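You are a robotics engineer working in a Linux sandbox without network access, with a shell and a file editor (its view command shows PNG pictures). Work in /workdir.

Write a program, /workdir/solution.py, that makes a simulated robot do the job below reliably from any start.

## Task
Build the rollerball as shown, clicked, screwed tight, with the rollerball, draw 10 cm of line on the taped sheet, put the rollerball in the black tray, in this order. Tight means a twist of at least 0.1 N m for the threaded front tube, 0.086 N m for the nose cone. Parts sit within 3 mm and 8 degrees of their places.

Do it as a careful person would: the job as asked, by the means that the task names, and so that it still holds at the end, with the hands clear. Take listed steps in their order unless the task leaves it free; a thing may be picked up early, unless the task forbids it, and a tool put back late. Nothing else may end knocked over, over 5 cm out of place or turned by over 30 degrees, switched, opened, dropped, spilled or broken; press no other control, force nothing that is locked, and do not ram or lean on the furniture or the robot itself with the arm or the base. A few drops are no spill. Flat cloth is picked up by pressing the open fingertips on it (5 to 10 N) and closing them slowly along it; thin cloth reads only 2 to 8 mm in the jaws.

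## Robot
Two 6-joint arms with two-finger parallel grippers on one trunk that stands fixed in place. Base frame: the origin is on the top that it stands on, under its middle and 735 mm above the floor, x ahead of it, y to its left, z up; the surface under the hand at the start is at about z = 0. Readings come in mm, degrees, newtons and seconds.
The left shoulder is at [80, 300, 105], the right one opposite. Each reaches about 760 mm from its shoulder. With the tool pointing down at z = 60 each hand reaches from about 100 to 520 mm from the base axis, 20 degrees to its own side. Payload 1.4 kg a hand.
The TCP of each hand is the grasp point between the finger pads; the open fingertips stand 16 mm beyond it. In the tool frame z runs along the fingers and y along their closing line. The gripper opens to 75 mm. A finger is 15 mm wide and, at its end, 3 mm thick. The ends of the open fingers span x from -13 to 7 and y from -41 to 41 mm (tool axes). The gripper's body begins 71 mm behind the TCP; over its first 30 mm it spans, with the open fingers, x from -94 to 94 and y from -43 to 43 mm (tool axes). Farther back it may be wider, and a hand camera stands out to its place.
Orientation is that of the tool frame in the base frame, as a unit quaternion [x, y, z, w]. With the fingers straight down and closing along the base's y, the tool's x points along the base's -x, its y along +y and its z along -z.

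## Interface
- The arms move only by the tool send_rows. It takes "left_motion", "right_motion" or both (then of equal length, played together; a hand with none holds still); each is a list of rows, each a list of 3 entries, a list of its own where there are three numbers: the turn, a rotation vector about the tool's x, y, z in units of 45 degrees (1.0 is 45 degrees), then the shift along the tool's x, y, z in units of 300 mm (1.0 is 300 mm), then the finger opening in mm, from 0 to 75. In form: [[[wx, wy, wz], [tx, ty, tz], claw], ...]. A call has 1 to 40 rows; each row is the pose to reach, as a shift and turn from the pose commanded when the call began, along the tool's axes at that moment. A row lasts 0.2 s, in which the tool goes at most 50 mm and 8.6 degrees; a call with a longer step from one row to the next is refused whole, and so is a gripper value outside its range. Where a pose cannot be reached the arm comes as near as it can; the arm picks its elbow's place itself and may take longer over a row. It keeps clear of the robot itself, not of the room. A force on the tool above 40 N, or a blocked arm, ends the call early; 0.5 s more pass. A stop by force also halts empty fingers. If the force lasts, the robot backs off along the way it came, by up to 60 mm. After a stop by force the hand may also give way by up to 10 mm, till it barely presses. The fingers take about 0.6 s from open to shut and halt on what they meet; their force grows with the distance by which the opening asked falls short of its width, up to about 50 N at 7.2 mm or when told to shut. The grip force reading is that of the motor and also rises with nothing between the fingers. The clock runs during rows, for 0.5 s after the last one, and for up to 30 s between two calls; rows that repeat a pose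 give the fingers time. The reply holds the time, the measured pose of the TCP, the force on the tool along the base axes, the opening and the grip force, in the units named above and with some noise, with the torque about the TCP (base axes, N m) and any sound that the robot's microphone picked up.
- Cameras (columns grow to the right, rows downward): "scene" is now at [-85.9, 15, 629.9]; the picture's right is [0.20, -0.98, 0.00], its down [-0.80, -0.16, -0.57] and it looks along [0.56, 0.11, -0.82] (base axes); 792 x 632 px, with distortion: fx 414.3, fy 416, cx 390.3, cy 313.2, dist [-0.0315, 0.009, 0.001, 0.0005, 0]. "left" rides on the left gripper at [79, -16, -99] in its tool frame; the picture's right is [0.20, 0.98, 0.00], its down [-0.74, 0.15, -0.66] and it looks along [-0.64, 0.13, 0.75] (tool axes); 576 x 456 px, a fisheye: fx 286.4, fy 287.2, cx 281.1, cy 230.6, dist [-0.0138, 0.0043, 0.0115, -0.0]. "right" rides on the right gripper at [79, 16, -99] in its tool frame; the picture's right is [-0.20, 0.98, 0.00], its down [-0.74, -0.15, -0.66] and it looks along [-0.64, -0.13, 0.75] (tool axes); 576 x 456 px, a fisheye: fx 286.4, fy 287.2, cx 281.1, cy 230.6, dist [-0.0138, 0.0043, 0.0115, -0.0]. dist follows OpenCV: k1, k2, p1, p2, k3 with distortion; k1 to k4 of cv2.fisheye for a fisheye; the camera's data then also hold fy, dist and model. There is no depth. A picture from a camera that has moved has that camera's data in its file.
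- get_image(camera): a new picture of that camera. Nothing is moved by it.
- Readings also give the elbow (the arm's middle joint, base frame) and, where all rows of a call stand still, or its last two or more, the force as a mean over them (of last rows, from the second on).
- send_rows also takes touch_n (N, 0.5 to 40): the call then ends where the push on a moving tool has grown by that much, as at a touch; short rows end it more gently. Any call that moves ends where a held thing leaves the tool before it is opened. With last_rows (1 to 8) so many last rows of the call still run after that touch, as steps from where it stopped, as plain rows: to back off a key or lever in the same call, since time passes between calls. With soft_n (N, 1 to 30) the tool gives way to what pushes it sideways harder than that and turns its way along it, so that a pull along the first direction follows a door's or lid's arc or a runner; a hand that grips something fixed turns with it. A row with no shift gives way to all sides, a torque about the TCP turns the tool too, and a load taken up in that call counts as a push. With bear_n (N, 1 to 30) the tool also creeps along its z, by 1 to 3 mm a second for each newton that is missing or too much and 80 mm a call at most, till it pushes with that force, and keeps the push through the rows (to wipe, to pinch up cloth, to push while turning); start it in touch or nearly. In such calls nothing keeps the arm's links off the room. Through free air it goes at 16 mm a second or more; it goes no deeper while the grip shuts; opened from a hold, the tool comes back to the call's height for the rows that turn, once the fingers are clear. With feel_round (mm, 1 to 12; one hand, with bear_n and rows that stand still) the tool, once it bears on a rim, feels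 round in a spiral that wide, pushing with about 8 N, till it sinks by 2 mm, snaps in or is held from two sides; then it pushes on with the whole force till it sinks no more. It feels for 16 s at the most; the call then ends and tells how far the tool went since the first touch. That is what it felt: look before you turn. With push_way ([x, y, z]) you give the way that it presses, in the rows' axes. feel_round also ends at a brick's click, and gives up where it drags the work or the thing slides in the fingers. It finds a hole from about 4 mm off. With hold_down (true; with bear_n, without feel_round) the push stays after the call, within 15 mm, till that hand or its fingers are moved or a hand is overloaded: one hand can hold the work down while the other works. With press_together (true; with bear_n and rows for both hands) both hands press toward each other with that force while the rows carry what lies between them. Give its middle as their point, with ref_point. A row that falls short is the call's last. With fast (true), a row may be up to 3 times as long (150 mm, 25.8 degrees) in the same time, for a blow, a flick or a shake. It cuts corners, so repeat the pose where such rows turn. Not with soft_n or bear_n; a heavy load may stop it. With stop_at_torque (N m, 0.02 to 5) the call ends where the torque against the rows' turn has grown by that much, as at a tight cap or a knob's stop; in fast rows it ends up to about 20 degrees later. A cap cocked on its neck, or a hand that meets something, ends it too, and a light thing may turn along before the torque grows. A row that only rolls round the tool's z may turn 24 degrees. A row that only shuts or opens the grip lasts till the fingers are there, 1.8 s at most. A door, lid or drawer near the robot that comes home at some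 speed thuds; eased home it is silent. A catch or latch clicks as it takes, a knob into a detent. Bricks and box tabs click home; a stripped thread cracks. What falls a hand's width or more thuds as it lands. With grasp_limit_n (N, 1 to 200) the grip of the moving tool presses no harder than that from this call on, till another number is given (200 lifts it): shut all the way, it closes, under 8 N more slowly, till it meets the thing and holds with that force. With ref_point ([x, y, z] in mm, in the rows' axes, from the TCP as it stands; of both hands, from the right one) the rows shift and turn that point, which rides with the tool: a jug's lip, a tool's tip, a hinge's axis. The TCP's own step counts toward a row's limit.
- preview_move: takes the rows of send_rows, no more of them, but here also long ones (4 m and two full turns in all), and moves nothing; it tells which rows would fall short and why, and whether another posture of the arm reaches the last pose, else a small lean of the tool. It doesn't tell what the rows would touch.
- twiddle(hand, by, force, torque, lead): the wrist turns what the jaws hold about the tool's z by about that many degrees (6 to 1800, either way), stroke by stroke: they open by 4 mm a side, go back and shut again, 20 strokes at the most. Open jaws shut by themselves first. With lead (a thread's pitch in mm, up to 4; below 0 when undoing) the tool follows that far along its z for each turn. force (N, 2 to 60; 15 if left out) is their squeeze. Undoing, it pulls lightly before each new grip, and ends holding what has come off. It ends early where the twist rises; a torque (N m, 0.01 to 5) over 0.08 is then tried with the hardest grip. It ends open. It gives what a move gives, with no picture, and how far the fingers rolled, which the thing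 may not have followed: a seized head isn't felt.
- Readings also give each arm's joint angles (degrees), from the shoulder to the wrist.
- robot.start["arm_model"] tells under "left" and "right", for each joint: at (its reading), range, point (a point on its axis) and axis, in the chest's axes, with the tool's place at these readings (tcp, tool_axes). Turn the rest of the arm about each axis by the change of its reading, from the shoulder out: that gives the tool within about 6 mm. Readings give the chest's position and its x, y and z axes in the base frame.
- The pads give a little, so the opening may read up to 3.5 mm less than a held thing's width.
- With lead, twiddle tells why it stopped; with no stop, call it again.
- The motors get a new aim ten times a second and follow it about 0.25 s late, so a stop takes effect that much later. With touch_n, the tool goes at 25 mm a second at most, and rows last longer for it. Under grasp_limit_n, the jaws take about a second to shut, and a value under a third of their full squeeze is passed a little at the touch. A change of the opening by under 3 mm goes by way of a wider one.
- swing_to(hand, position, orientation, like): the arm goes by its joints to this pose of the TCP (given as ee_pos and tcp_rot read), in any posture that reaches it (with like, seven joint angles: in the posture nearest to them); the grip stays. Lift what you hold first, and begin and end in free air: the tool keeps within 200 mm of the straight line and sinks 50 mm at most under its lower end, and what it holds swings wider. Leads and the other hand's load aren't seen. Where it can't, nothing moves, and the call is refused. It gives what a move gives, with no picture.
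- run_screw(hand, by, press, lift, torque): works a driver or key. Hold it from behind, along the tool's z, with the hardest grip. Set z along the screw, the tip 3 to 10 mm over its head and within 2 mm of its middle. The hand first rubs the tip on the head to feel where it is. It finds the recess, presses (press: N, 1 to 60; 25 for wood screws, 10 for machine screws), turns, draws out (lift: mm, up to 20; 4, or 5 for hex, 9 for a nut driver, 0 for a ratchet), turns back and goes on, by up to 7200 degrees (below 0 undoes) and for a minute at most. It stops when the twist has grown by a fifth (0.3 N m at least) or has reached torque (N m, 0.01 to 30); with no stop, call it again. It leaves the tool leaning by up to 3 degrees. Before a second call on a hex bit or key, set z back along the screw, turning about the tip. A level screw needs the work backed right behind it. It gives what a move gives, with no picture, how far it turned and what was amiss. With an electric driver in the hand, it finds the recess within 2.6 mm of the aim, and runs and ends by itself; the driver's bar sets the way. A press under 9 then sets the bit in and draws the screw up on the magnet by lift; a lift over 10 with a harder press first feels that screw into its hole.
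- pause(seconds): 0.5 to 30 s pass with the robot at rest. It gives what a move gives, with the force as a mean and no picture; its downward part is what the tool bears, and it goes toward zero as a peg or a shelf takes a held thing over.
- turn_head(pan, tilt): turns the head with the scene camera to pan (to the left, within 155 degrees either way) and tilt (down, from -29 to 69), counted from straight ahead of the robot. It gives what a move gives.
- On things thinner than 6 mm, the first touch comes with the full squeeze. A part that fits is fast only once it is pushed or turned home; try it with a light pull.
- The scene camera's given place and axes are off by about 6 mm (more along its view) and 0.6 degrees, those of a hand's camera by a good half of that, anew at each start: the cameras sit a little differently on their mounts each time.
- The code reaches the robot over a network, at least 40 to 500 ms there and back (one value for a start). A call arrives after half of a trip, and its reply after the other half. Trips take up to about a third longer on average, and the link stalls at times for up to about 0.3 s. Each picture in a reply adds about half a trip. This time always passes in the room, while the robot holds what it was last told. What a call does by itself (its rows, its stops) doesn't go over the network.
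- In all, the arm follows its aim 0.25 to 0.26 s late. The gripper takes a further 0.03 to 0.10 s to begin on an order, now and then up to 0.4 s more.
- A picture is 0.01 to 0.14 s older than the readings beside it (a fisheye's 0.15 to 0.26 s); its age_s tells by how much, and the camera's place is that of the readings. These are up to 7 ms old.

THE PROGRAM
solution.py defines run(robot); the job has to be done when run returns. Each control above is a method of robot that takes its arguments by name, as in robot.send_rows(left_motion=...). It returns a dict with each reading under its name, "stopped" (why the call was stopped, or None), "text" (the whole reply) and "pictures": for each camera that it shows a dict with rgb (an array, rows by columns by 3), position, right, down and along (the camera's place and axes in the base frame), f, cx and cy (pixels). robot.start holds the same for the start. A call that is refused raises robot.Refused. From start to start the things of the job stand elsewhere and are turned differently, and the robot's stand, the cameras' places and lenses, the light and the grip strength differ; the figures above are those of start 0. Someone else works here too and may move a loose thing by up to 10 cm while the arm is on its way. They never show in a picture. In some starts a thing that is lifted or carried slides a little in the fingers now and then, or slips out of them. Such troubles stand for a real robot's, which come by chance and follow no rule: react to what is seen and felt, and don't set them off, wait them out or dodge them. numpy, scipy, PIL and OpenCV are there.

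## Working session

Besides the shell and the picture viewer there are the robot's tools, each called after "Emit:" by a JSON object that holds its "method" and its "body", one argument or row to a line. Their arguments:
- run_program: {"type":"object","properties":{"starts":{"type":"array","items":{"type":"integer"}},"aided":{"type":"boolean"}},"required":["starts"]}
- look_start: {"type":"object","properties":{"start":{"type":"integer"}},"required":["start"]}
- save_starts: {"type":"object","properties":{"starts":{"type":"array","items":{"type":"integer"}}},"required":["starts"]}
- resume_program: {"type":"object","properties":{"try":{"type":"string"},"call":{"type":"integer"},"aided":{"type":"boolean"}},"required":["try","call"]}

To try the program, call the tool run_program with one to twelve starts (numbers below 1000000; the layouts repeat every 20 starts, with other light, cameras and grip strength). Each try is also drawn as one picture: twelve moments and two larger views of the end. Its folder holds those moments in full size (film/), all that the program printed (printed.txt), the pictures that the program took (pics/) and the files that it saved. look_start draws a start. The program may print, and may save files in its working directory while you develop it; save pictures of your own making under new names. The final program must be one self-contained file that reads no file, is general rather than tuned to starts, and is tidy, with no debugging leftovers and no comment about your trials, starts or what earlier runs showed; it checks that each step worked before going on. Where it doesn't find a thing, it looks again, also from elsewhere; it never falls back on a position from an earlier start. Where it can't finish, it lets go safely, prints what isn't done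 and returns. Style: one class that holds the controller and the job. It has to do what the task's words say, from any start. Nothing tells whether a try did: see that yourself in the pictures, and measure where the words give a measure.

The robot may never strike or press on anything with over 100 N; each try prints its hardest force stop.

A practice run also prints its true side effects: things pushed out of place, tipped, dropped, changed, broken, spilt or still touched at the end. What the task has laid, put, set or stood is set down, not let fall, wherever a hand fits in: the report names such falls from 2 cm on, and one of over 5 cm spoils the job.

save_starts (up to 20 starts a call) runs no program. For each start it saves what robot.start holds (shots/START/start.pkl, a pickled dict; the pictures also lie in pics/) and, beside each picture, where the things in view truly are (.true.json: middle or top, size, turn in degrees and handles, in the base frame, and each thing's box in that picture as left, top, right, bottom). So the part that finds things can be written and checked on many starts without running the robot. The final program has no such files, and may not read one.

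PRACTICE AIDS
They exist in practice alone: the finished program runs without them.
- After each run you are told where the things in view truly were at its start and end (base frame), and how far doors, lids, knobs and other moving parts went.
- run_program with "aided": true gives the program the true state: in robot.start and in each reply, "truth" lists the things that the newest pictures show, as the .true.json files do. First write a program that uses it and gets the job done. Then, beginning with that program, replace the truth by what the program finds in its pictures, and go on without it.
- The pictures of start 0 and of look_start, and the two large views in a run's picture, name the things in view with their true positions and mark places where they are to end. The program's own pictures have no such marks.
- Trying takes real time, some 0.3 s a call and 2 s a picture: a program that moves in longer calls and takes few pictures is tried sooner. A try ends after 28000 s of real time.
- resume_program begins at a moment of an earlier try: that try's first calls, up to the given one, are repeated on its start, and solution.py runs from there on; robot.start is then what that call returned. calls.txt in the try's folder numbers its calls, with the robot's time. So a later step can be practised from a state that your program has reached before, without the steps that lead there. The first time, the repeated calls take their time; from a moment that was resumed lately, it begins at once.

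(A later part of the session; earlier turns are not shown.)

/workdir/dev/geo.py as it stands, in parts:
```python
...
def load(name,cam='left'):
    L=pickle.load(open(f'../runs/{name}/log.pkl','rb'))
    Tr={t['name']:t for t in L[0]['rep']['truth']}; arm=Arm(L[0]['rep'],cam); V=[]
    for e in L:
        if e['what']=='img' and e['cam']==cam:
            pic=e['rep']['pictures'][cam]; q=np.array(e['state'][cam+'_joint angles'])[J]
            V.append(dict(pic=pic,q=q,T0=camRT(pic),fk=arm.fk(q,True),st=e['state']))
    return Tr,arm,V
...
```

View /workdir/v/a.png

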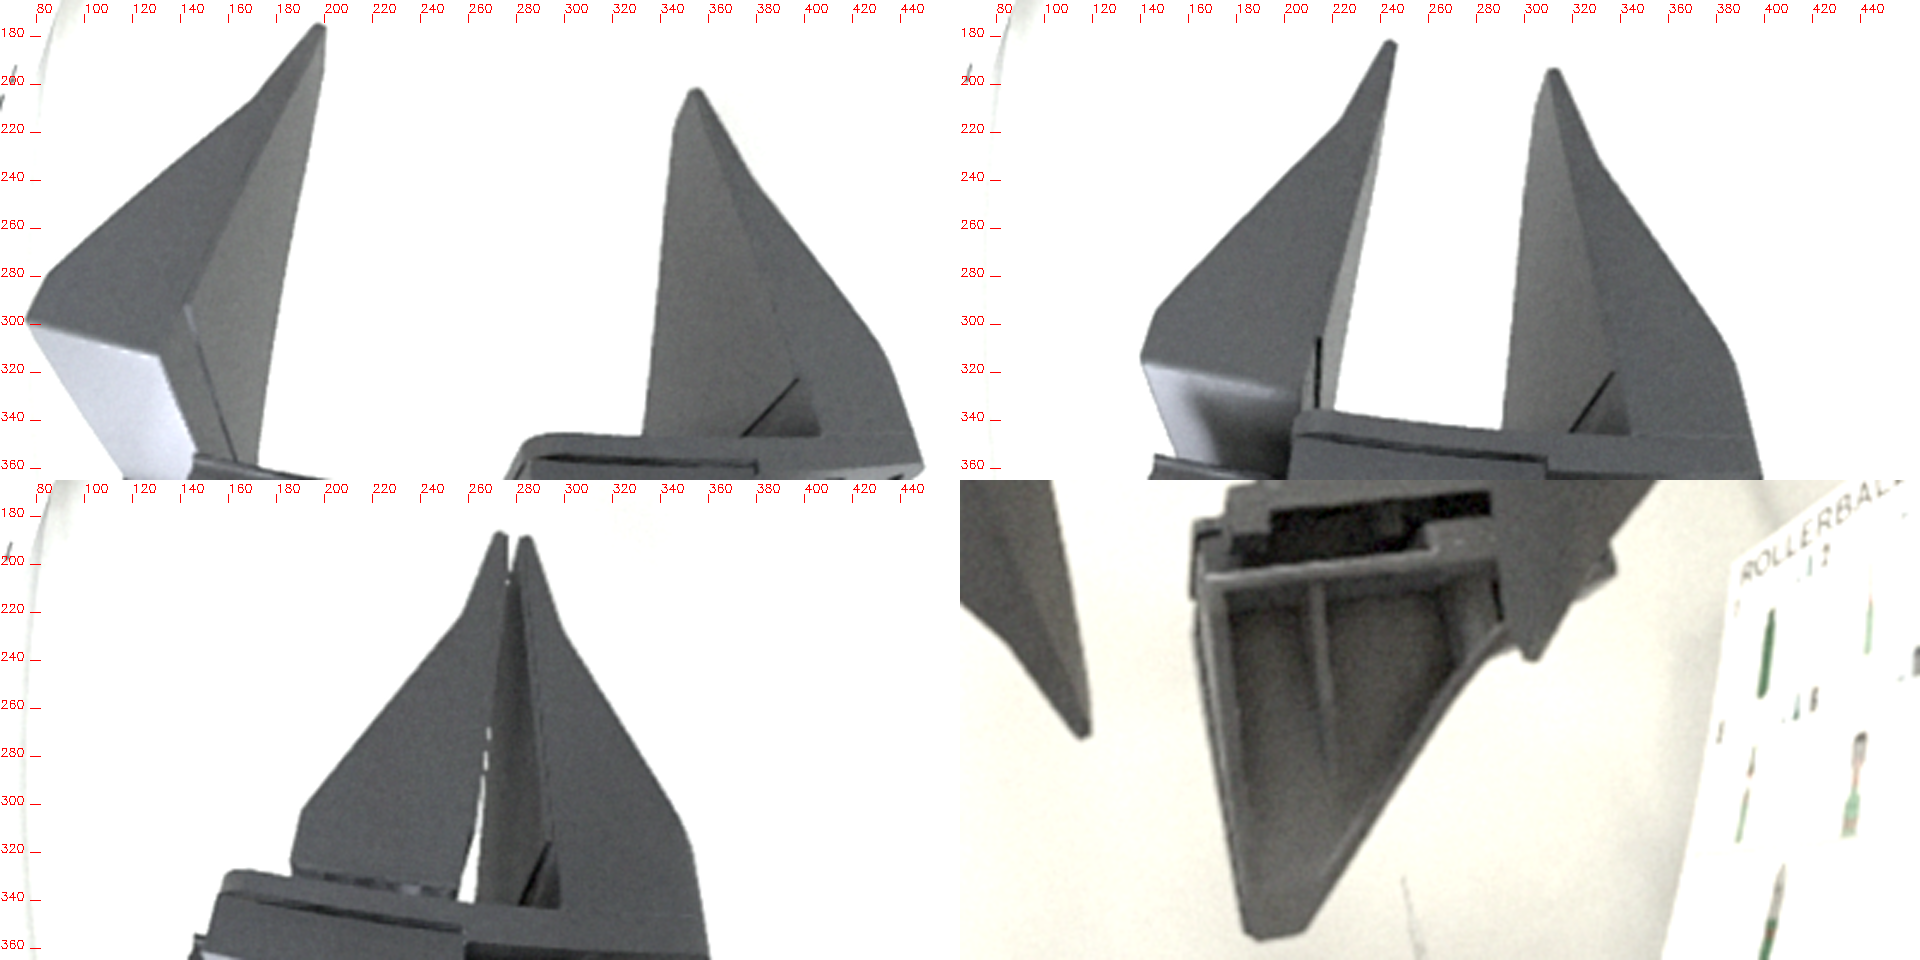

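```bash
cd /workdir; ls; ls dev runs; cat dev/base.py; cat dev/kin.py
```

```text
dev
pics
runs
shots
solution.py
start0
v
dev:
003_start0.pkl
003_start5.pkl
005_start0.fit
005_start17.fit
base.py
e1.py
e2.py
e3.py
e4.py
g1.py
g2.py
geo.py
kin.py
pnp.py
pnp2.py
t1.py
t2.py
t3.py
t4.py
t5.py
t6.py
t7.py
t8.py
t9.py

runs:
002_start0
003_start0
003_start17
003_start5
004_start0
005_start0
005_start17
import numpy as np, cv2, pickle, time, os
from scipy.spatial.transform import Rotation as Rot

DOWN = np.diag([-1.0, 1.0, -1.0])
def rx(d): return Rot.from_euler('x', d, degrees=True).as_matrix()
def ry(d): return Rot.from_euler('y', d, degrees=True).as_matrix()
def rz(d): return Rot.from_euler('z', d, degrees=True).as_matrix()

class Bot:
    def __init__(s, robot):
        s.r = robot; s.last = robot.start; s.log = []
        s.gap = {h: min(75.0, s.last[h+'_finger_gap']) for h in ('left','right')}
        s.keep('start', robot.start)
    def keep(s, what, rep, **kw):
        s.last = rep if 'left_ee_pos' in rep else s.last
        s.log.append(dict(what=what, rep=rep, **kw))
        return rep
    def save(s):
        pickle.dump(s.log, open('log.pkl','wb'))
    def pose(s, h='left'):
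        return np.array(s.last[h+'_ee_pos'], float), Rot.from_quat(s.last[h+'_tcp_rot']).as_matrix()
    def rel(s, dp, dR=None, h='left', gap=None, step=30, astep=6, hold=0, **kw):
        p, R = s.pose(h)
        if gap is not None: s.gap[h] = gap
        t = R.T @ np.asarray(dp, float)
        w = np.zeros(3) if dR is None else R.T @ Rot.from_matrix(dR).as_rotvec(degrees=True)
        n = int(max(1, np.ceil(np.linalg.norm(t)/step), np.ceil(np.linalg.norm(w)/astep)))
        rows = [[(w*k/n/45).tolist(), (t*k/n/300).tolist(), float(s.gap[h])] for k in range(1, n+1)]
        rows += [rows[-1]]*hold
        rep = s.r.send_rows(**{h+'_motion': rows}, **kw)
        return s.keep('rows', rep, dp=dp, kw=kw)
    def goto(s, p1, R1, h='left', n=1, **kw):
        for i in range(n):
            p, R = s.pose(h)
            rep = s.rel(np.asarray(p1)-p, R1 @ R.T, h, **kw)
        return rep
    def img(s, cam='left'):
        rep = s.r.get_image(camera=cam)
        s.keep('img', rep, cam=cam, state={k:v for k,v in s.last.items() if k not in ('pictures',)})
        return rep['pictures'][cam]
    def show(s, tag='', h='left'):
        l = s.last; p, R = s.pose(h)
        print(tag, 't', l['time'], p, np.round(Rot.from_matrix(R@DOWN.T).as_rotvec(degrees=True),1), 'F', l[h+'_contact_force'], 'M', l[h+'_moment'], 'gap', l[h+'_finger_gap'], l[h+'_gripper_force'], 'q', l[h+'_joint angles'], l['stopped'], l.get('sound',''))
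import numpy as np, pickle, cv2
from scipy.spatial.transform import Rotation as Rot
from scipy.optimize import least_squares
np.set_printoptions(precision=2, suppress=True, linewidth=200)
DOWN = np.diag([-1.0, 1.0, -1.0])
def rx(d): return Rot.from_euler('x', d, degrees=True).as_matrix()
def ry(d): return Rot.from_euler('y', d, degrees=True).as_matrix()
def rz(d): return Rot.from_euler('z', d, degrees=True).as_matrix()
def rv(R): return Rot.from_matrix(R).as_rotvec(degrees=True)
def ex(v): return Rot.from_rotvec(v, degrees=True).as_matrix()
J=[0,1,3,4,5,6]
class Arm:
    def __init__(s, start, h='left'):
        m=start['arm_model'][h]; c=np.array(start['chest position'])
        s.q0=np.array(m['at'])[J]; s.lim=np.array(m['range'])[J]
        s.pt=np.array(m['point'])[J]+c; s.ax=np.array(m['axis'])[J]; s.ax/=np.linalg.norm(s.ax,axis=1)[:,None]
        s.p0=np.array(m['tcp'])+c; s.R0=Rot.from_matrix(np.array(m['tool_axes']).T).as_matrix()
    def fk(s,q,jac=False):
        R=np.eye(3); t=np.zeros(3); A=[];P=[]
        for i in range(6):
            A.append(R@s.ax[i]); P.append(R@s.pt[i]+t)
            Ri=cv2.Rodrigues(s.ax[i]*np.radians(q[i]-s.q0[i]))[0]
            t=t+R@(s.pt[i]-Ri@s.pt[i]); R=R@Ri
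        p=R@s.p0+t; R=R@s.R0
        if jac:
            A=np.array(A);P=np.array(P)
            return p,R,np.vstack([np.cross(A,p-P).T,A.T]),A,P
        return p,R
    def ik(s,p,R,q,margin=0,it=30):
        q=np.array(q,float)
        for i in range(it):
            p1,R1,Jm,_,_=s.fk(q,True)
            e=np.r_[p-p1,150*cv2.Rodrigues(R@R1.T)[0].ravel()]
            if np.linalg.norm(e)<1e-3: break
            Jm[3:]*=150
            dq=np.degrees(np.linalg.solve(Jm.T@Jm+4*np.eye(6),Jm.T@e))
            dq*=min(1,25/np.abs(dq).max())
            q=np.clip(q+dq,s.lim[:,0]+margin,s.lim[:,1]-margin)
        return q,np.linalg.norm(e)
def camRT(pic):
    return np.array(pic['position'],float), Rot.from_matrix(np.array([pic['right'],pic['down'],pic['along']]).T).as_matrix()
def projc(pic,X):
    X=np.asarray(X,float); k=pic['dist']
    if pic['model']=='fisheye':
        r=np.hypot(X[...,0],X[...,1]); th=np.arctan2(r,X[...,2]); t2=th*th
        d=th*(1+t2*(k[0]+t2*(k[1]+t2*(k[2]+t2*k[3]))))/np.maximum(r,1e-9)
        x,y=X[...,0]*d,X[...,1]*d
    else:
        a,b=X[...,0]/X[...,2],X[...,1]/X[...,2]; r2=a*a+b*b; g=1+r2*(k[0]+r2*(k[1]+r2*k[4]))
        x=a*g+2*k[2]*a*b+k[3]*(r2+2*a*a); y=b*g+k[2]*(r2+2*b*b)+2*k[3]*a*b
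    return np.stack([pic['f']*x+pic['cx'],pic['fy']*y+pic['cy']],-1)
def proj(pic,X,T=None):
    c,R=T if T is not None else camRT(pic)
    return projc(pic,(np.asarray(X,float)-c)@R)
def rayc(pic,uv):
    uv=np.asarray(uv,float); x=(uv[...,0]-pic['cx'])/pic['f']; y=(uv[...,1]-pic['cy'])/pic['fy']; k=pic['dist']
    d=np.hypot(x,y); th=d.copy()
    for i in range(8):
        t2=th*th; th=d/(1+t2*(k[0]+t2*(k[1]+t2*(k[2]+t2*k[3]))))
    s=np.sin(th)/np.maximum(d,1e-9)
    return np.stack([x*s,y*s,np.cos(th)],-1)
```

```bash
cd /workdir; cat dev/geo.py; cat dev/g1.py; cat dev/e4.py
```

```text
from pnp2 import *
from scipy.optimize._numdiff import approx_derivative
Z=np.array([0,0,1.])
def line(a,b,n):
    a=np.array(a,float);b=np.array(b,float); d=(b-a)/np.linalg.norm(b-a)
    return np.linspace(a,b,n),np.tile(d,(n,1))
def circ(c,r,n=24):
    a=np.arange(n)*2*np.pi/n; u=np.c_[np.cos(a),np.sin(a),0*a]
    return np.array(c)+r*u,np.cross(Z,u)
def sil(c,r0,z0,r1,z1,cam,n=6):
    v=cam[:2]-np.array(c[:2]); D=np.linalg.norm(v); a0=np.arctan2(v[1],v[0])
    rc=r0+(r1-r0)*(cam[2]-z0)/(z1-z0); da=np.arccos(np.clip(rc/D,-1,1)); X=[];T=[]
    for s in (-1,1):
        u=np.array([np.cos(a0+s*da),np.sin(a0+s*da),0]); t=(np.arange(n)+0.5)/n
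        a=np.r_[c[:2],z0]+r0*u; b=np.r_[c[:2],z1]+r1*u
        X.append(a+t[:,None]*(b-a)); T.append(np.tile((b-a)/np.linalg.norm(b-a),(n,1)))
    return np.vstack(X),np.vstack(T)
def rect(c,yaw,lx,ly,z,m,n):
    cs=np.c_[np.array([[1,1],[-1,1],[-1,-1],[1,-1]])*[lx/2,ly/2],np.zeros(4)]@rz(yaw).T+[c[0],c[1],z]; out=[]
    for i in range(4):
        a,b=cs[i],cs[(i+1)%4]; d=(b-a)/np.linalg.norm(b-a); out.append(line(a+m*d,b-m*d,n))
    return np.vstack([o[0] for o in out]),np.vstack([o[1] for o in out])
def visible(X,cam,solids):
    d=cam-X; d/=np.linalg.norm(d,axis=1)[:,None]
    P=X[:,None]+d[:,None]*np.r_[np.arange(1.,20,1),np.arange(20,150,2.5)][None,:,None]
    hid=np.zeros(len(X),bool)
    for c,ri,ro,z0,z1 in solids:
        r=np.hypot(P[...,0]-c[0],P[...,1]-c[1]); hid|=((r<ro-0.25)&(r>ri+0.25)&(P[...,2]>z0+0.2)&(P[...,2]<z1-0.2)).any(1)
    return ~hid
def finger_mask(pics):
    g=np.max([p['rgb'].mean(2) for p in pics],0)
    m=(cv2.GaussianBlur(g.astype(np.float32),(0,0),1)<85).astype(np.uint8); m[340:]=1
    m=cv2.dilate(m,np.ones((7,7)))
    return (1-m).astype(np.float32)
class Fit:
    def __init__(s,views,par,model,solids,pose,gamma=1):
        s.views=views; s.model=model; s.solids=solids; s.pose=pose
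        s.names=list(par); s.x0=np.concatenate([np.atleast_1d(par[k][0]) for k in par]).astype(float)
        s.sig=np.concatenate([np.broadcast_to(par[k][1],np.atleast_1d(par[k][0]).shape) for k in par]).astype(float)
        s.sl={};i=0
        for k in par: n=np.atleast_1d(par[k][0]).size; s.sl[k]=slice(i,i+n); i+=n
        s.x=s.x0.copy()
        for v in views: v['im']=255*(v['pic']['rgb'].astype(np.float32)/255)**gamma
    def P(s,x=None):
        x=s.x if x is None else x
        return {k:x[v] for k,v in s.sl.items()}
    def pts(s,p,i):
        T=s.pose(p,i,s.views[i]); m=s.model(p,T[0])
        return T,np.vstack([a[1][0] for a in m]),np.vstack([a[1][1] for a in m]),np.concatenate([[a[0]]*len(a[1][0]) for a in m])
    def measure(s,rng,thr=12,only=None):
        p=s.P()
        for i,v in enumerate(s.views):
            T,X,D,nm=s.pts(p,i); pic=v['pic']
            uv=proj(pic,X,T); t=proj(pic,X+D*0.2,T)-uv; t/=np.linalg.norm(t,axis=1)[:,None]; n=np.stack([t[:,1],-t[:,0]],1)
            d,g=edge_col(v['im'],v['valid'],uv,n,rng)
            ok=(g>thr)&visible(X,T[0],s.solids(p))&(uv>3).all(1)&(uv<[572,452]).all(1)
            if only: ok&=np.isin(nm,only)
            v['m']=(ok,(uv+n*d[:,None])[ok],n[ok],nm[ok])
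    def rv(s,p,i):
        v=s.views[i]; T,X,D,nm=s.pts(p,i); ok,U,N,_=v['m']
        return ((proj(v['pic'],X[ok],T)-U)*N).sum(1)
    def solve(s,sc,it=3,sd=0.5):
        n=len(s.x); fr=s.sl.get('free',slice(0,0))
        for k in range(it):
            H=np.diag(1/s.sig**2); g=(s.x-s.x0)/s.sig**2
            for i in range(len(s.views)):
                idx=[j for j in range(n) if s.sig[j]>1e-3 and (not fr.start<=j<fr.stop or (j-fr.start)//6==i)]
                r=s.rv(s.P(),i)
                if not len(r): continue
                Jm=np.zeros((len(r),len(idx)))
                for a,j in enumerate(idx):
                    y=s.x.copy(); y[j]+=1e-3; Jm[:,a]=(s.rv(s.P(y),i)-r)/1e-3
                w=1/(1+(r/sc)**2)/sd**2
                H[np.ix_(idx,idx)]+=Jm.T@(Jm*w[:,None]); g[idx]+=Jm.T@(r*w)
            s.x-=np.linalg.solve(H,g)
        s.cov=np.linalg.inv(H)
    def report(s):
        p=s.P(); R=np.concatenate([s.rv(p,i) for i in range(len(s.views))]); nm=np.concatenate([v['m'][3] for v in s.views])
        print(' '.join('%s:%d/%.2f'%(k,(nm==k).sum(),np.median(np.abs(R[nm==k]))) for k in np.unique(nm)))
        print({k:v.round(2).tolist() for k,v in p.items() if k!='free'})
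    def draw(s,i,box=None,k=1):
        v=s.views[i]; im=v['pic']['rgb'][...,::-1].copy(); im=(255*(im/255.)**0.75).astype(np.uint8)
        im=cv2.resize(im,None,fx=k,fy=k,interpolation=cv2.INTER_CUBIC)
        T,X,D,nm=s.pts(s.P(),i); uv=proj(v['pic'],X,T); vis=visible(X,T[0],s.solids(s.P()))
        ok,U,N,_=v['m']; e=np.full(len(X),9.); e[ok]=s.rv(s.P(),i)
        for u,a in zip(uv[vis],e[vis]): cv2.circle(im,np.int32(((u+.5)*k-.5).round()),1 if k<3 else 2,(255,255,0) if abs(a)<0.4 else ((0,0,255) if a<9 else (255,0,255)),-1)
        if box is not None:
            c=proj(v['pic'],np.array(box[0]),T); w=box[1]; x,y=np.clip(np.int32(c)-w,0,[576-2*w,456-2*w]); im=im[y*k:(y+2*w)*k,x*k:(x+2*w)*k]
        return im[::-1,::-1]
def load(name,cam='left'):
    L=pickle.load(open(f'../runs/{name}/log.pkl','rb'))
    Tr={t['name']:t for t in L[0]['rep']['truth']}; arm=Arm(L[0]['rep'],cam); V=[]
    for e in L:
        if e['what']=='img' and e['cam']==cam:
            pic=e['rep']['pictures'][cam]; q=np.array(e['state'][cam+'_joint angles'])[J]
            V.append(dict(pic=pic,q=q,T0=camRT(pic),fk=arm.fk(q,True),st=e['state']))
    return Tr,arm,V
def pose(p,i,v):
    pp,R,Jk,A,P=v['fk']; dq=p['dq'].copy()
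    if 'grav' in p:
        com=pp-R[:,2]*110
        for j,jj in enumerate((1,2,3)): dq[jj]+=p['grav'][j]*(np.cross(com-P[jj],[0,0,-1])@A[jj])/100
    c,Rc=v['T0']
    for j in range(5,-1,-1):
        Rj=cv2.Rodrigues(A[j]*np.radians(dq[j]))[0]; c=P[j]+Rj@(c-P[j]); Rc=Rj@Rc
    Rt=Rc@v['T0'][1].T@R
    c=c+Rt@p['mount'][:3]; Rc=cv2.Rodrigues(Rt@np.radians(p['mount'][3:]))[0]@Rc
    if 'free' in p:
        f=p['free'][6*i:6*i+6]; c=c+f[:3]; Rc=cv2.Rodrigues(np.radians(f[3:]))[0]@Rc
    return c,Rc
from geo import *
import sys
Tr,arm,V=load(sys.argv[1]); V=V[5:]
if len(sys.argv)>2: V+=[v for i,v in enumerate(load(sys.argv[2])[2]) if i<6 or i>16]
valid=finger_mask([v['pic'] for v in V])
for v in V: v['valid']=valid
S=Tr['taped sheet']['centre']; b=Tr['pen parts board']; B=Tr['rollerball']['centre']
G=dict(red=(-66,-26),white=(-22,-26),cone=(22,-26),brass=(66,-26),tube=(-22,26),sleeve=(22,26))
def pos(p,k): return np.r_[p['board'][:2],0]+rz(p['board'][2])@np.r_[G[k],0]
def model(p,cam):
    bd=p['board']; h=p['bdim'][2]
    m=[('sheet',rect(S,0,176,p['sw'][0],0,22,20)),('board',rect(bd,bd[2],*p['bdim'],4,20)),
       ('plate',rect(B,0,*p['plate'],3,10)),('cup',circ([B[0],B[1],p['cup'][1]],p['cup'][0])),
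       ('screw',circ([B[0],B[1]+p['screw'][0],p['screw'][2]],p['screw'][1],10)),('screw',circ([B[0],B[1]-p['screw'][0],p['screw'][2]],p['screw'][1],10)),
       ('neck',circ([B[0],B[1],p['neck'][2]],p['neck'][0])),('bore',circ([B[0],B[1],p['neck'][2]],p['neck'][1])),
       ('neckside',sil(B,p['neck'][3],86,p['neck'][3],97,cam,4))]
    a=np.radians(np.arange(6)*60); H=np.c_[np.cos(a),np.sin(a)]*p['hex'][0]+B[:2]
    an=np.arctan2(*(H-cam[:2]).T[::-1]); an=(an-an[0]+np.pi)%(2*np.pi)
    for k in (an.argmin(),an.argmax()): m.append(('hex',line([*H[k],36],[*H[k],78],10)))
    for k in ('red','white','brass'):
        c=pos(p,k); m+=[(k,circ(c+[0,0,h+p[k][2]],p[k][0],12)),(k+'i',circ(c+[0,0,h+p[k][2]],p[k][1],12))]
    return m
def solids(p):
    h=p['bdim'][2]
    return [(B,-1,p['cup'][0],8,p['cup'][1]),(B,-1,9.3,8,83),(B,p['neck'][1],p['neck'][0],83,99),(pos(p,'tube'),-1,11,h,h+11),(pos(p,'tube'),-1,6,h,h+52),(pos(p,'sleeve'),-1,11,h,h+27),(pos(p,'cone'),-1,9,h,h+25)]
par=dict(dq=(np.zeros(6),3),mount=(np.zeros(6),[3,3,3,.4,.4,.4]),grav=(np.zeros(3),1),free=(np.zeros(6*len(V)),np.tile([1,1,1,.3,.3,.3],len(V))),
  sw=([125],.5),board=([*b['centre'][:2],b['yaw']],[.4,.4,.4]),bdim=([170,95,26],1),plate=([48.5,74.5,7],1),cup=([20.8,33],1),screw=([30,3.9,8],1),neck=([7.3,5.6,99,7.3],.3),hex=([10.4],1),
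  red=([10.5,8,6],1),white=([9,5.5,5],1),brass=([5,3.4,20],1))
F=Fit(V,par,model,solids,pose)
# coarse: sheet only, by polarity
from scipy.optimize import least_squares
def coarse(F):
    for rng,sc in ((30,8),(20,4),(10,2),(5,1)):
        p=F.P(); M=[]
        for i,v in enumerate(V):
            Ft=feats(v['pic']); Ft['valid']=valid
            M.append(measure(v['pic'],Ft,pose(p,i,v),[(sheet_edges(np.array(Tr['taped sheet']['corners'])),'white',0.15)],rng)[0])
        def f(x):
            y=F.x.copy(); y[:12]=x; p=F.P(y)
            return np.r_[np.concatenate([((proj(v['pic'],m[0],pose(p,i,v))-m[1])*m[2]).sum(1) for i,(v,m) in enumerate(zip(V,M))]),x/F.sig[:12]]
        F.x[:12]=least_squares(f,F.x[:12],loss='cauchy',f_scale=sc,max_nfev=15).x
coarse(F); print(F.x[:12])
F.measure(6,only=['sheet','board']); F.solve(1.5,2)
for rng,sc in ((4,1),(3,.6),(2,.4),(2,.3)):
    F.measure(rng); F.solve(sc,2)
F.report()
p=F.P()
for i,v in enumerate(V):
    T=pose(p,i,v);T0=v['T0'];pp,R,Jk,_,_=v['fk']
    q=dict(p); q.pop('free'); T0=pose(q,i,v)
    dR=T[1]@T0[1].T; dp=T[0]+dR@(pp-T0[0])-pp
    print(i,v['m'][0].sum(),'q',v['q'].round(),'dp',dp.round(1),'dR',rv(dR),'dq',np.degrees(np.linalg.solve(Jk,np.r_[dp,np.radians(rv(dR))])))
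pickle.dump((F.x,F.sl),open(sys.argv[1]+'.fit','wb'))
cv2.imwrite('../v/a.png',np.vstack([np.hstack([F.draw(i,([B[0],B[1],50],80),4) for i in (7,9,11)]),np.hstack([F.draw(i,([*b['centre'][:2],26],80),4) for i in (7,8,10)])]))
def run(robot):
    b = Bot(robot)
    b.goto([380,298,165], ry(-15)@DOWN)
    b.goto([300,420,230], rz(55)@ry(-50)@DOWN)
    for g in (75,50,30,15,2):
        b.rel([0,0,0], gap=g, hold=3); b.img()
    b.goto([300,250,200], rz(-10)@ry(-20)@DOWN, gap=75)
    b.goto([290,40,140], rz(-48)@DOWN)
    b.goto([290,40,100], rz(-48-105)@DOWN, hold=2); b.img()
    for k in range(6):
        b.rel([0,0,0], rz(35), hold=2); b.img()
    b.goto([270,160,150], rz(-30)@DOWN)
    for xy,z,tilt,yaw in (([290,160],135,0,-30),([270,160],130,20,-30),([250,165],120,35,-30),([275,160],125,5,30),([275,155],125,5,-90),([280,130],130,10,-30),([300,100],110,0,-40),([340,130],90,0,-10),([330,170],150,0,0)):
        b.goto([*xy,z], rz(yaw)@ry(-tilt)@DOWN, hold=2); b.img()
    b.goto([270,160,150], rz(0)@DOWN, gap=20)
    b.goto([340,-250,200], ry(-35)@DOWN, h='right')
    b.goto([300,-100,220], rz(60)@ry(-50)@DOWN, h='right')
    b.goto([275,20,200], rz(90)@ry(-60)@DOWN, h='right'); b.img('right')
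    b.goto([275,90,170], rz(90)@ry(-55)@DOWN, h='right'); b.img('right')
    b.save()
```

View /workdir/start0/pics/000_scene.png

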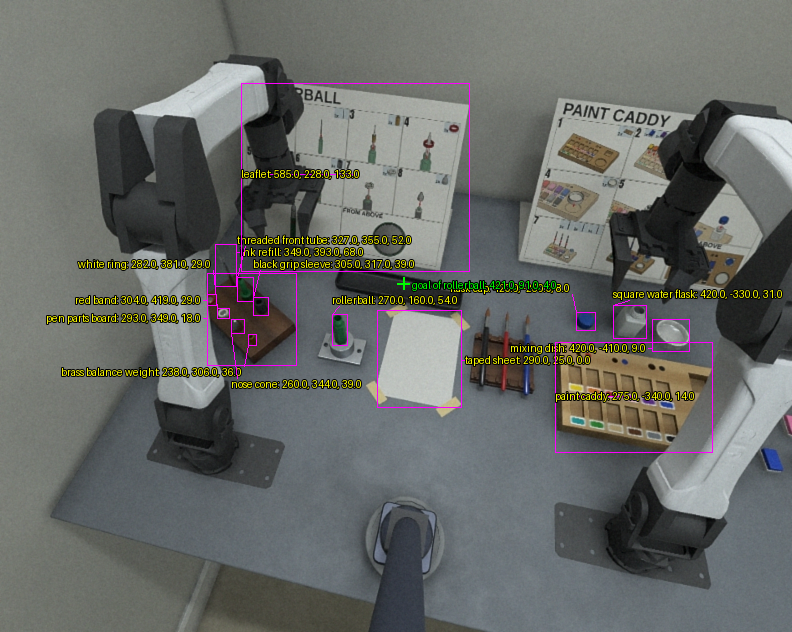

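```bash
cd /workdir/dev; python3 -c "
import pickle,json,glob
L=pickle.load(open('../runs/005_start17/log.pkl','rb'))
for t in L[0]['rep']['truth']: print(t)
print(L[0]['rep'].keys())
print(L[3]['rep']['text'])
print(L[0]['rep']['arm_model']['left'])
"; cat pnp2.py; ls ../runs/005_start17 ../runs/005_start17/film; head -20 ../runs/005_start17/calls.txt | cut -c1-200
```

```text
{'name': 'brass balance weight', 'centre': [296.0, 263.0, 36.0], 'size': [10.0, 10.0, 20.0], 'yaw': -88.0, 'tilt': 0, 'foot_top_z': [26.0, 46.0]}
{'name': 'red band', 'centre': [292.0, 395.0, 29.0], 'size': [21.0, 21.0, 6.0], 'yaw': -88.0, 'tilt': 0, 'foot_top_z': [26.0, 32.0]}
{'name': 'black grip sleeve', 'centre': [347.0, 309.0, 39.0], 'size': [20.0, 20.0, 26.0], 'yaw': -88.0, 'tilt': 0, 'foot_top_z': [26.0, 52.0]}
{'name': 'white ring', 'centre': [294.0, 351.0, 29.0], 'size': [18.0, 18.0, 5.0], 'yaw': -88.0, 'tilt': 0, 'foot_top_z': [26.0, 31.0]}
{'name': 'ink refill', 'centre': [344.0, 397.0, 68.0], 'size': [6.0, 6.0, 125.0], 'yaw': -88.0, 'tilt': 0, 'foot_top_z': [5.0, 130.0]}
{'name': 'threaded front tube', 'centre': [346.0, 353.0, 52.0], 'size': [21.0, 21.0, 51.0], 'yaw': -88.0, 'tilt': 0, 'foot_top_z': [26.0, 77.0]}
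{'name': 'nose cone', 'centre': [295.0, 307.0, 39.0], 'size': [18.0, 18.0, 25.0], 'yaw': -88.0, 'tilt': 0, 'foot_top_z': [26.0, 51.0]}
{'name': 'rollerball', 'centre': [270.0, 160.0, 54.0], 'size': [18.0, 21.0, 91.0], 'yaw': -90.0, 'tilt': 0, 'foot_top_z': [8.0, 99.0]}
{'name': 'taped sheet', 'centre': [290.0, 25.0, 0.0], 'corners': [[202.0, 87.0, 0.0], [202.0, -37.0, 0.0], [378.0, -37.0, 0.0], [378.0, 87.0, 0.0]], 'top_z': 0.0, 'own_corners': [[202.0, 87.0, 0.0], [202.0, -37.0, 0.0], [378.0, -37.0, 0.0], [378.0, 87.0, 0.0]], 'lies_open': 1.0}
{'name': 'tray', 'top': [425.0, 72.0, 4.0], 'size': [239.0, 49.0], 'yaw': -83.0}
{'name': 'square water flask', 'centre': [420.0, -330.0, 31.0], 'size': [34.0, 34.0, 62.0], 'yaw': -90.0, 'tilt': 0, 'foot_top_z': [0.0, 62.0]}
{'name': 'flask cap', 'centre': [420.0, -260.0, 8.0], 'size': [29.0, 29.0, 15.0], 'yaw': -90.0, 'tilt': 0, 'foot_top_z': [0.0, 15.0]}
{'name': 'pen parts board', 'centre': [320.0, 330.0, 18.0], 'size': [170.0, 95.0, 36.0], 'yaw': -88.0, 'tilt': 0, 'foot_top_z': [0.0, 36.0]}
{'name': 'mixing dish', 'centre': [420.0, -410.0, 9.0], 'size': [56.0, 56.0, 18.0], 'yaw': -90.0, 'tilt': 0, 'foot_top_z': [0.0, 18.0]}
{'name': 'paint caddy', 'centre': [275.0, -340.0, 14.0], 'size': [270.0, 150.0, 28.0], 'yaw': -90.0, 'tilt': 0, 'foot_top_z': [0.0, 28.0]}
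{'name': 'medium blue brush', 'centre': [323.0, -152.0, 18.0], 'size': [9.0, 9.0, 160.0], 'yaw': -90.0, 'tilt': 90, 'foot_top_z': [13.0, 24.0]}
dict_keys(['stopped', 'text', 'time', 'left_ee_pos', 'left_tcp_rot', 'left_contact_force', 'left_moment', 'left_finger_gap', 'left_gripper_force', 'left_joint angles', 'left_elbow', 'right_ee_pos', 'right_tcp_rot', 'right_contact_force', 'right_moment', 'right_finger_gap', 'right_gripper_force', 'right_joint angles', 'right_elbow', 'chest position', 'chest axes', 'head pan, tilt', 'truth', 'pictures', 'arm_model'])
time: 5.8
left_ee_pos: [297.5, 417.7, 230.9]
left_tcp_rot: [-0.417, 0.805, 0.195, 0.374]
left_contact_force: [2.0, -0.1, 1.1]
left_mean force: [1.11, -0.7, 1.54]
left_moment: [0.0, 0.03, -0.02]
left_finger_gap: 75.1
left_gripper_force: 0.1
left_joint angles: [-11.5, -27.1, 0.0, 110.5, 55.8, 121.7, 31.2]
left_elbow: [-37.7, 280.1, 340.0]
right_ee_pos: [399.9, -298.0, 130.5]
right_tcp_rot: [0.001, 1.0, 0.002, 0.003]
right_contact_force: [0.3, 0.1, 0.2]
right_mean force: [0.15, -0.03, 0.07]
right_moment: [0.01, -0.03, 0.05]
right_finger_gap: 75.1
right_gripper_force: 0.0
right_joint angles: [0.2, 24.9, 0.0, 72.8, 81.9, 89.8, 0.3]
right_elbow: [190.9, -298.9, 344.9]
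left joints allow a turn about the tool's z of: [160.0, -90.0]
chest position: [-0.1, 0.0, 105.1]
chest axes: [[1.0, 0.0, 0.0], [0.0, 1.0, 0.0], [0.0, 0.0, 1.0]]
head pan, tilt: [11.3, 48.0]
{'at': [0.28, 24.92, 0.0, 72.43, 82.61, 89.83, 0.36], 'range': [[-148.0, 173.0], [-88.0, 118.0], [0.0, 0.0], [2.0, 175.0], [-88.0, 88.0], [2.0, 178.0], [-118.0, 118.0]], 'point': [[60.0, 300.0, -40.9], [80.0, 299.9, 0.0], [80.0, 299.9, 0.0], [191.2, 299.3, 239.5], [441.9, 298.1, 267.6], [481.5, 298.0, 193.7], [442.0, 298.0, 158.3]], 'axis': [[0.0, 0.0, -1.0], [0.0048, 1.0, 0.0], [0.0, 0.0, 0.0], [0.0048, 1.0, 0.0], [0.0048, 1.0, 0.0], [1.0, -0.0048, 0.0007], [-0.0007, 0.003, 1.0]], 'slides': [False, False, False, False, False, False, False], 'tcp': [398.1, 297.6, 27.3], 'tool_axes': [[-1.0, -0.0015, -0.0007], [-0.0015, 1.0, -0.003], [0.0007, -0.003, -1.0]]}
from pnp import *
from scipy.sparse import lil_matrix
def box_all(ctr,yaw,size,z0,z1,cam,step=4):
    R=rz(yaw); X=[];N=[];K=[]
    cs=np.array([[1,1],[-1,1],[-1,-1],[1,-1]])*np.array(size)/2
    cs=np.c_[cs,np.zeros(4)]@R.T+[*ctr[:2],0]
    for i in range(4):
        a,b=cs[i],cs[(i+1)%4]; L=np.linalg.norm(b-a); d=(b-a)/L; out=np.cross(d,[0,0,1])
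        vis=(cam-a)@out
        zs=[z1] if vis<0 else ([z0,z1] if vis>50 else [])
        for z in zs:
            for s in np.arange(4,L-3,step): X.append(a+d*s+[0,0,z]); N.append(d)
    return np.array(X),np.array(N),np.array([*ctr[:2],(z0+z1)/2])
def edge_col(im,valid,uv,n,rng):
    s=np.arange(-rng-1.5,rng+1.51,0.5)
    t=np.stack([-n[:,1],n[:,0]],1)
    P=uv[:,None]+n[:,None]*s[None,:,None]
    v=sum(sample(im,P+t[:,None]*k) for k in (-2,-1,0,1,2))/5
    ok=(sample(valid,P)>0.99).all(1)
    g=np.linalg.norm(v[:,:-4]-v[:,4:],axis=2); ss=s[2:-2]
    k=np.clip(np.argmax(g*np.exp(-0.7*(ss/rng)**2),1),2,len(ss)-3); i=np.arange(len(uv))
    a,b,c=g[i,k-2],g[i,k],g[i,k+2]
    d=ss[k]+np.clip(0.5*(a-c)/np.minimum(a-2*b+c,-1e-6),-1,1)
    return d,np.where(ok&(b>=a)&(b>=c),b,0)
def measure2(pic,F,T,models,rng,gamma=1):
    out=[]; im=255*(pic['rgb'].astype(np.float32)/255)**gamma
    for (X,D,mid),thr in models:
        uv=proj(pic,X,T); t=proj(pic,X+D*0.5,T)-uv; t/=np.linalg.norm(t,axis=1)[:,None]
        n=np.stack([t[:,1],-t[:,0]],1); n*=np.sign(((uv-proj(pic,X+0.02*(mid-X),T))*n).sum(1))[:,None]
        d,s=edge_col(im,F['valid'],uv,n,rng)
        ok=s>thr
        out.append((X[ok],(uv+n*d[:,None])[ok],n[ok]))
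    return out
../runs/005_start17:
calls.txt
film
film.png
log.pkl
pics
printed.txt
solution.py

../runs/005_start17/film:
00_0s.png
01_6s.png
02_18s.png
03_25s.png
04_31s.png
05_36s.png
06_47s.png
07_55s.png
08_61s.png
09_67s.png
10_80s.png
11_82s.png
1 1.3 s send_rows
2 4.2 s send_rows
3 5.8 s send_rows
4 6.0 s get_image
5 7.9 s send_rows
6 8.2 s get_image
7 10.1 s send_rows
8 10.4 s get_image
9 12.3 s send_rows
10 12.5 s get_image
11 14.4 s send_rows
12 14.7 s get_image
13 17.9 s send_rows
14 20.4 s send_rows
15 25.2 s send_rows
16 25.5 s get_image
17 27.9 s send_rows
18 28.2 s get_image
19 30.7 s send_rows
20 30.9 s get_image
```

Emit:
{"method": "save_starts", "body": {
  "starts": [33,36,38,53,56,58,21,22,23,24,25,26,27,28,29,30,31,32,34,35]
}}

```text
shots/33: start.pkl, pics/000_scene.true.json, pics/000_right.true.json, pics/000_left.true.json
shots/36: start.pkl, pics/000_scene.true.json, pics/000_right.true.json, pics/000_left.true.json
shots/38: start.pkl, pics/000_scene.true.json, pics/000_right.true.json, pics/000_left.true.json
shots/53: start.pkl, pics/000_scene.true.json, pics/000_right.true.json, pics/000_left.true.json
shots/56: start.pkl, pics/000_scene.true.json, pics/000_right.true.json, pics/000_left.true.json
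shots/58: start.pkl, pics/000_scene.true.json, pics/000_right.true.json, pics/000_left.true.json
shots/21: start.pkl, pics/000_scene.true.json, pics/000_right.true.json, pics/000_left.true.json
shots/22: start.pkl, pics/000_scene.true.json, pics/000_right.true.json, pics/000_left.true.json
shots/23: start.pkl, pics/000_scene.true.json, pics/000_right.true.json, pics/000_left.true.json
shots/24: start.pkl, pics/000_scene.true.json, pics/000_right.true.json, pics/000_left.true.json
shots/25: start.pkl, pics/000_scene.true.json, pics/000_right.true.json, pics/000_left.true.json
shots/26: start.pkl, pics/000_scene.true.json, pics/000_right.true.json, pics/000_left.true.json
shots/27: start.pkl, pics/000_scene.true.json, pics/000_right.true.json, pics/000_left.true.json
shots/28: start.pkl, pics/000_scene.true.json, pics/000_right.true.json, pics/000_left.true.json
shots/29: start.pkl, pics/000_scene.true.json, pics/000_right.true.json, pics/000_left.true.json
shots/30: start.pkl, pics/000_scene.true.json, pics/000_right.true.json, pics/000_left.true.json
shots/31: start.pkl, pics/000_scene.true.json, pics/000_right.true.json, pics/000_left.true.json
shots/32: start.pkl, pics/000_scene.true.json, pics/000_right.true.json, pics/000_left.true.json
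shots/34: start.pkl, pics/000_scene.true.json, pics/000_right.true.json, pics/000_left.true.json
shots/35: start.pkl, pics/000_scene.true.json, pics/000_right.true.json, pics/000_left.true.json
```

```bash
cd /workdir; python3 -c "
import json,glob,os,numpy as np
G={'red band':(-66,-26),'white ring':(-22,-26),'nose cone':(22,-26),'brass balance weight':(66,-26),'threaded front tube':(-22,26),'black grip sleeve':(22,26),'ink refill':(-66,26)}
for s in sorted(int(x) for x in os.listdir('shots')):
    T={}
    for f in glob.glob(f'shots/{s}/pics/*.true.json'):
        d=json.load(open(f)); d=d if isinstance(d,list) else d.get('things',d)
        for t in d: T[t['name']]=t
    b=T.get('pen parts board')
    if not b: print(s,'no board'); continue
    a=np.radians(b['yaw']); R=np.array([[np.cos(a),np.sin(a)],[-np.sin(a),np.cos(a)]])
    o=[]
    for k,g in G.items():
        if k not in T: o.append(k+' unseen'); continue
        p=R@(np.array(T[k]['centre'][:2])-b['centre'][:2])
        if np.linalg.norm(p-g)>2.5 or T[k]['tilt']>1: o.append((k,p.round(),T[k]['centre'],T[k]['tilt'],T[k]['yaw']))
    print(s,b['centre'],b['yaw'],T['rollerball']['centre'],o)
"
```

```text
0 [293.0, 349.0, 18.0] -120.0 [270.0, 160.0, 54.0] []
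1 [387.0, 375.0, 18.0] -89.0 [270.0, 160.0, 54.0] []
2 [266.0, 358.0, 18.0] -97.0 [270.0, 160.0, 54.0] []
3 [294.0, 334.0, 18.0] -119.0 [270.0, 160.0, 54.0] []
4 [253.0, 420.0, 18.0] -55.0 [270.0, 210.0, 54.0] []
5 [260.0, 336.0, 18.0] -82.0 [270.0, 160.0, 54.0] []
6 [311.0, 307.0, 18.0] -119.0 [270.0, 110.0, 54.0] []
7 [348.0, 327.0, 18.0] -102.0 [220.0, 110.0, 54.0] []
8 [352.0, 315.0, 18.0] -97.0 [220.0, 110.0, 54.0] []
9 [243.0, 341.0, 18.0] -53.0 [270.0, 160.0, 54.0] ['red band unseen']
10 [300.0, 391.0, 18.0] -126.0 [270.0, 210.0, 54.0] []
11 [237.0, 350.0, 18.0] -50.0 [270.0, 160.0, 54.0] ['red band unseen']
12 [285.0, 323.0, 18.0] -72.0 [220.0, 110.0, 54.0] []
13 [355.0, 324.0, 18.0] -78.0 [220.0, 110.0, 54.0] [('nose cone', array([  77., -103.]), [270.0, 227.0, 7.0], 106, -47.0)]
14 [278.0, 348.0, 18.0] -77.0 [270.0, 160.0, 54.0] []
15 [386.0, 367.0, 18.0] -116.0 [270.0, 160.0, 54.0] []
16 [315.0, 265.0, 18.0] -66.0 [270.0, 110.0, 54.0] [('nose cone', array([ 33., -18.]), [312.0, 228.0, 39.0], 0, 56.0)]
17 [320.0, 330.0, 18.0] -88.0 [270.0, 160.0, 54.0] []
18 [317.0, 399.0, 18.0] -56.0 [270.0, 210.0, 54.0] [('white ring', array([-11., -15.]), [298.0, 400.0, 29.0], 0, -88.0)]
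19 [235.0, 484.0, 18.0] -124.0 [270.0, 360.0, 54.0] []
21 [387.0, 375.0, 18.0] -89.0 [270.0, 160.0, 54.0] []
22 [266.0, 358.0, 18.0] -97.0 [270.0, 160.0, 54.0] []
23 [294.0, 334.0, 18.0] -119.0 [270.0, 160.0, 54.0] []
24 [253.0, 420.0, 18.0] -55.0 [270.0, 210.0, 54.0] []
25 [260.0, 336.0, 18.0] -82.0 [270.0, 160.0, 54.0] []
26 [311.0, 307.0, 18.0] -119.0 [270.0, 110.0, 54.0] []
27 [348.0, 327.0, 18.0] -102.0 [220.0, 110.0, 54.0] []
28 [352.0, 315.0, 18.0] -97.0 [220.0, 110.0, 54.0] []
29 [243.0, 341.0, 18.0] -53.0 [270.0, 160.0, 54.0] ['red band unseen']
30 [300.0, 391.0, 18.0] -126.0 [270.0, 210.0, 54.0] []
31 [237.0, 350.0, 18.0] -50.0 [270.0, 160.0, 54.0] ['red band unseen']
32 [285.0, 323.0, 18.0] -72.0 [220.0, 110.0, 54.0] []
33 [355.0, 324.0, 18.0] -78.0 [220.0, 110.0, 54.0] [('nose cone', array([  77., -103.]), [270.0, 227.0, 7.0], 106, -47.0)]
34 [278.0, 348.0, 18.0] -77.0 [270.0, 160.0, 54.0] []
35 [386.0, 367.0, 18.0] -116.0 [270.0, 160.0, 54.0] []
36 [315.0, 265.0, 18.0] -66.0 [270.0, 110.0, 54.0] [('nose cone', array([ 33., -18.]), [312.0, 228.0, 39.0], 0, 56.0)]
38 [317.0, 399.0, 18.0] -56.0 [270.0, 210.0, 54.0] [('white ring', array([-11., -15.]), [298.0, 400.0, 29.0], 0, -88.0)]
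53 [355.0, 324.0, 18.0] -78.0 [220.0, 110.0, 54.0] [('nose cone', array([  77., -103.]), [270.0, 227.0, 7.0], 106, -47.0)]
56 [315.0, 265.0, 18.0] -66.0 [270.0, 110.0, 54.0] [('nose cone', array([ 33., -18.]), [312.0, 228.0, 39.0], 0, 56.0)]
58 [317.0, 399.0, 18.0] -56.0 [270.0, 210.0, 54.0] [('white ring', array([-11., -15.]), [298.0, 400.0, 29.0], 0, -88.0)]
```

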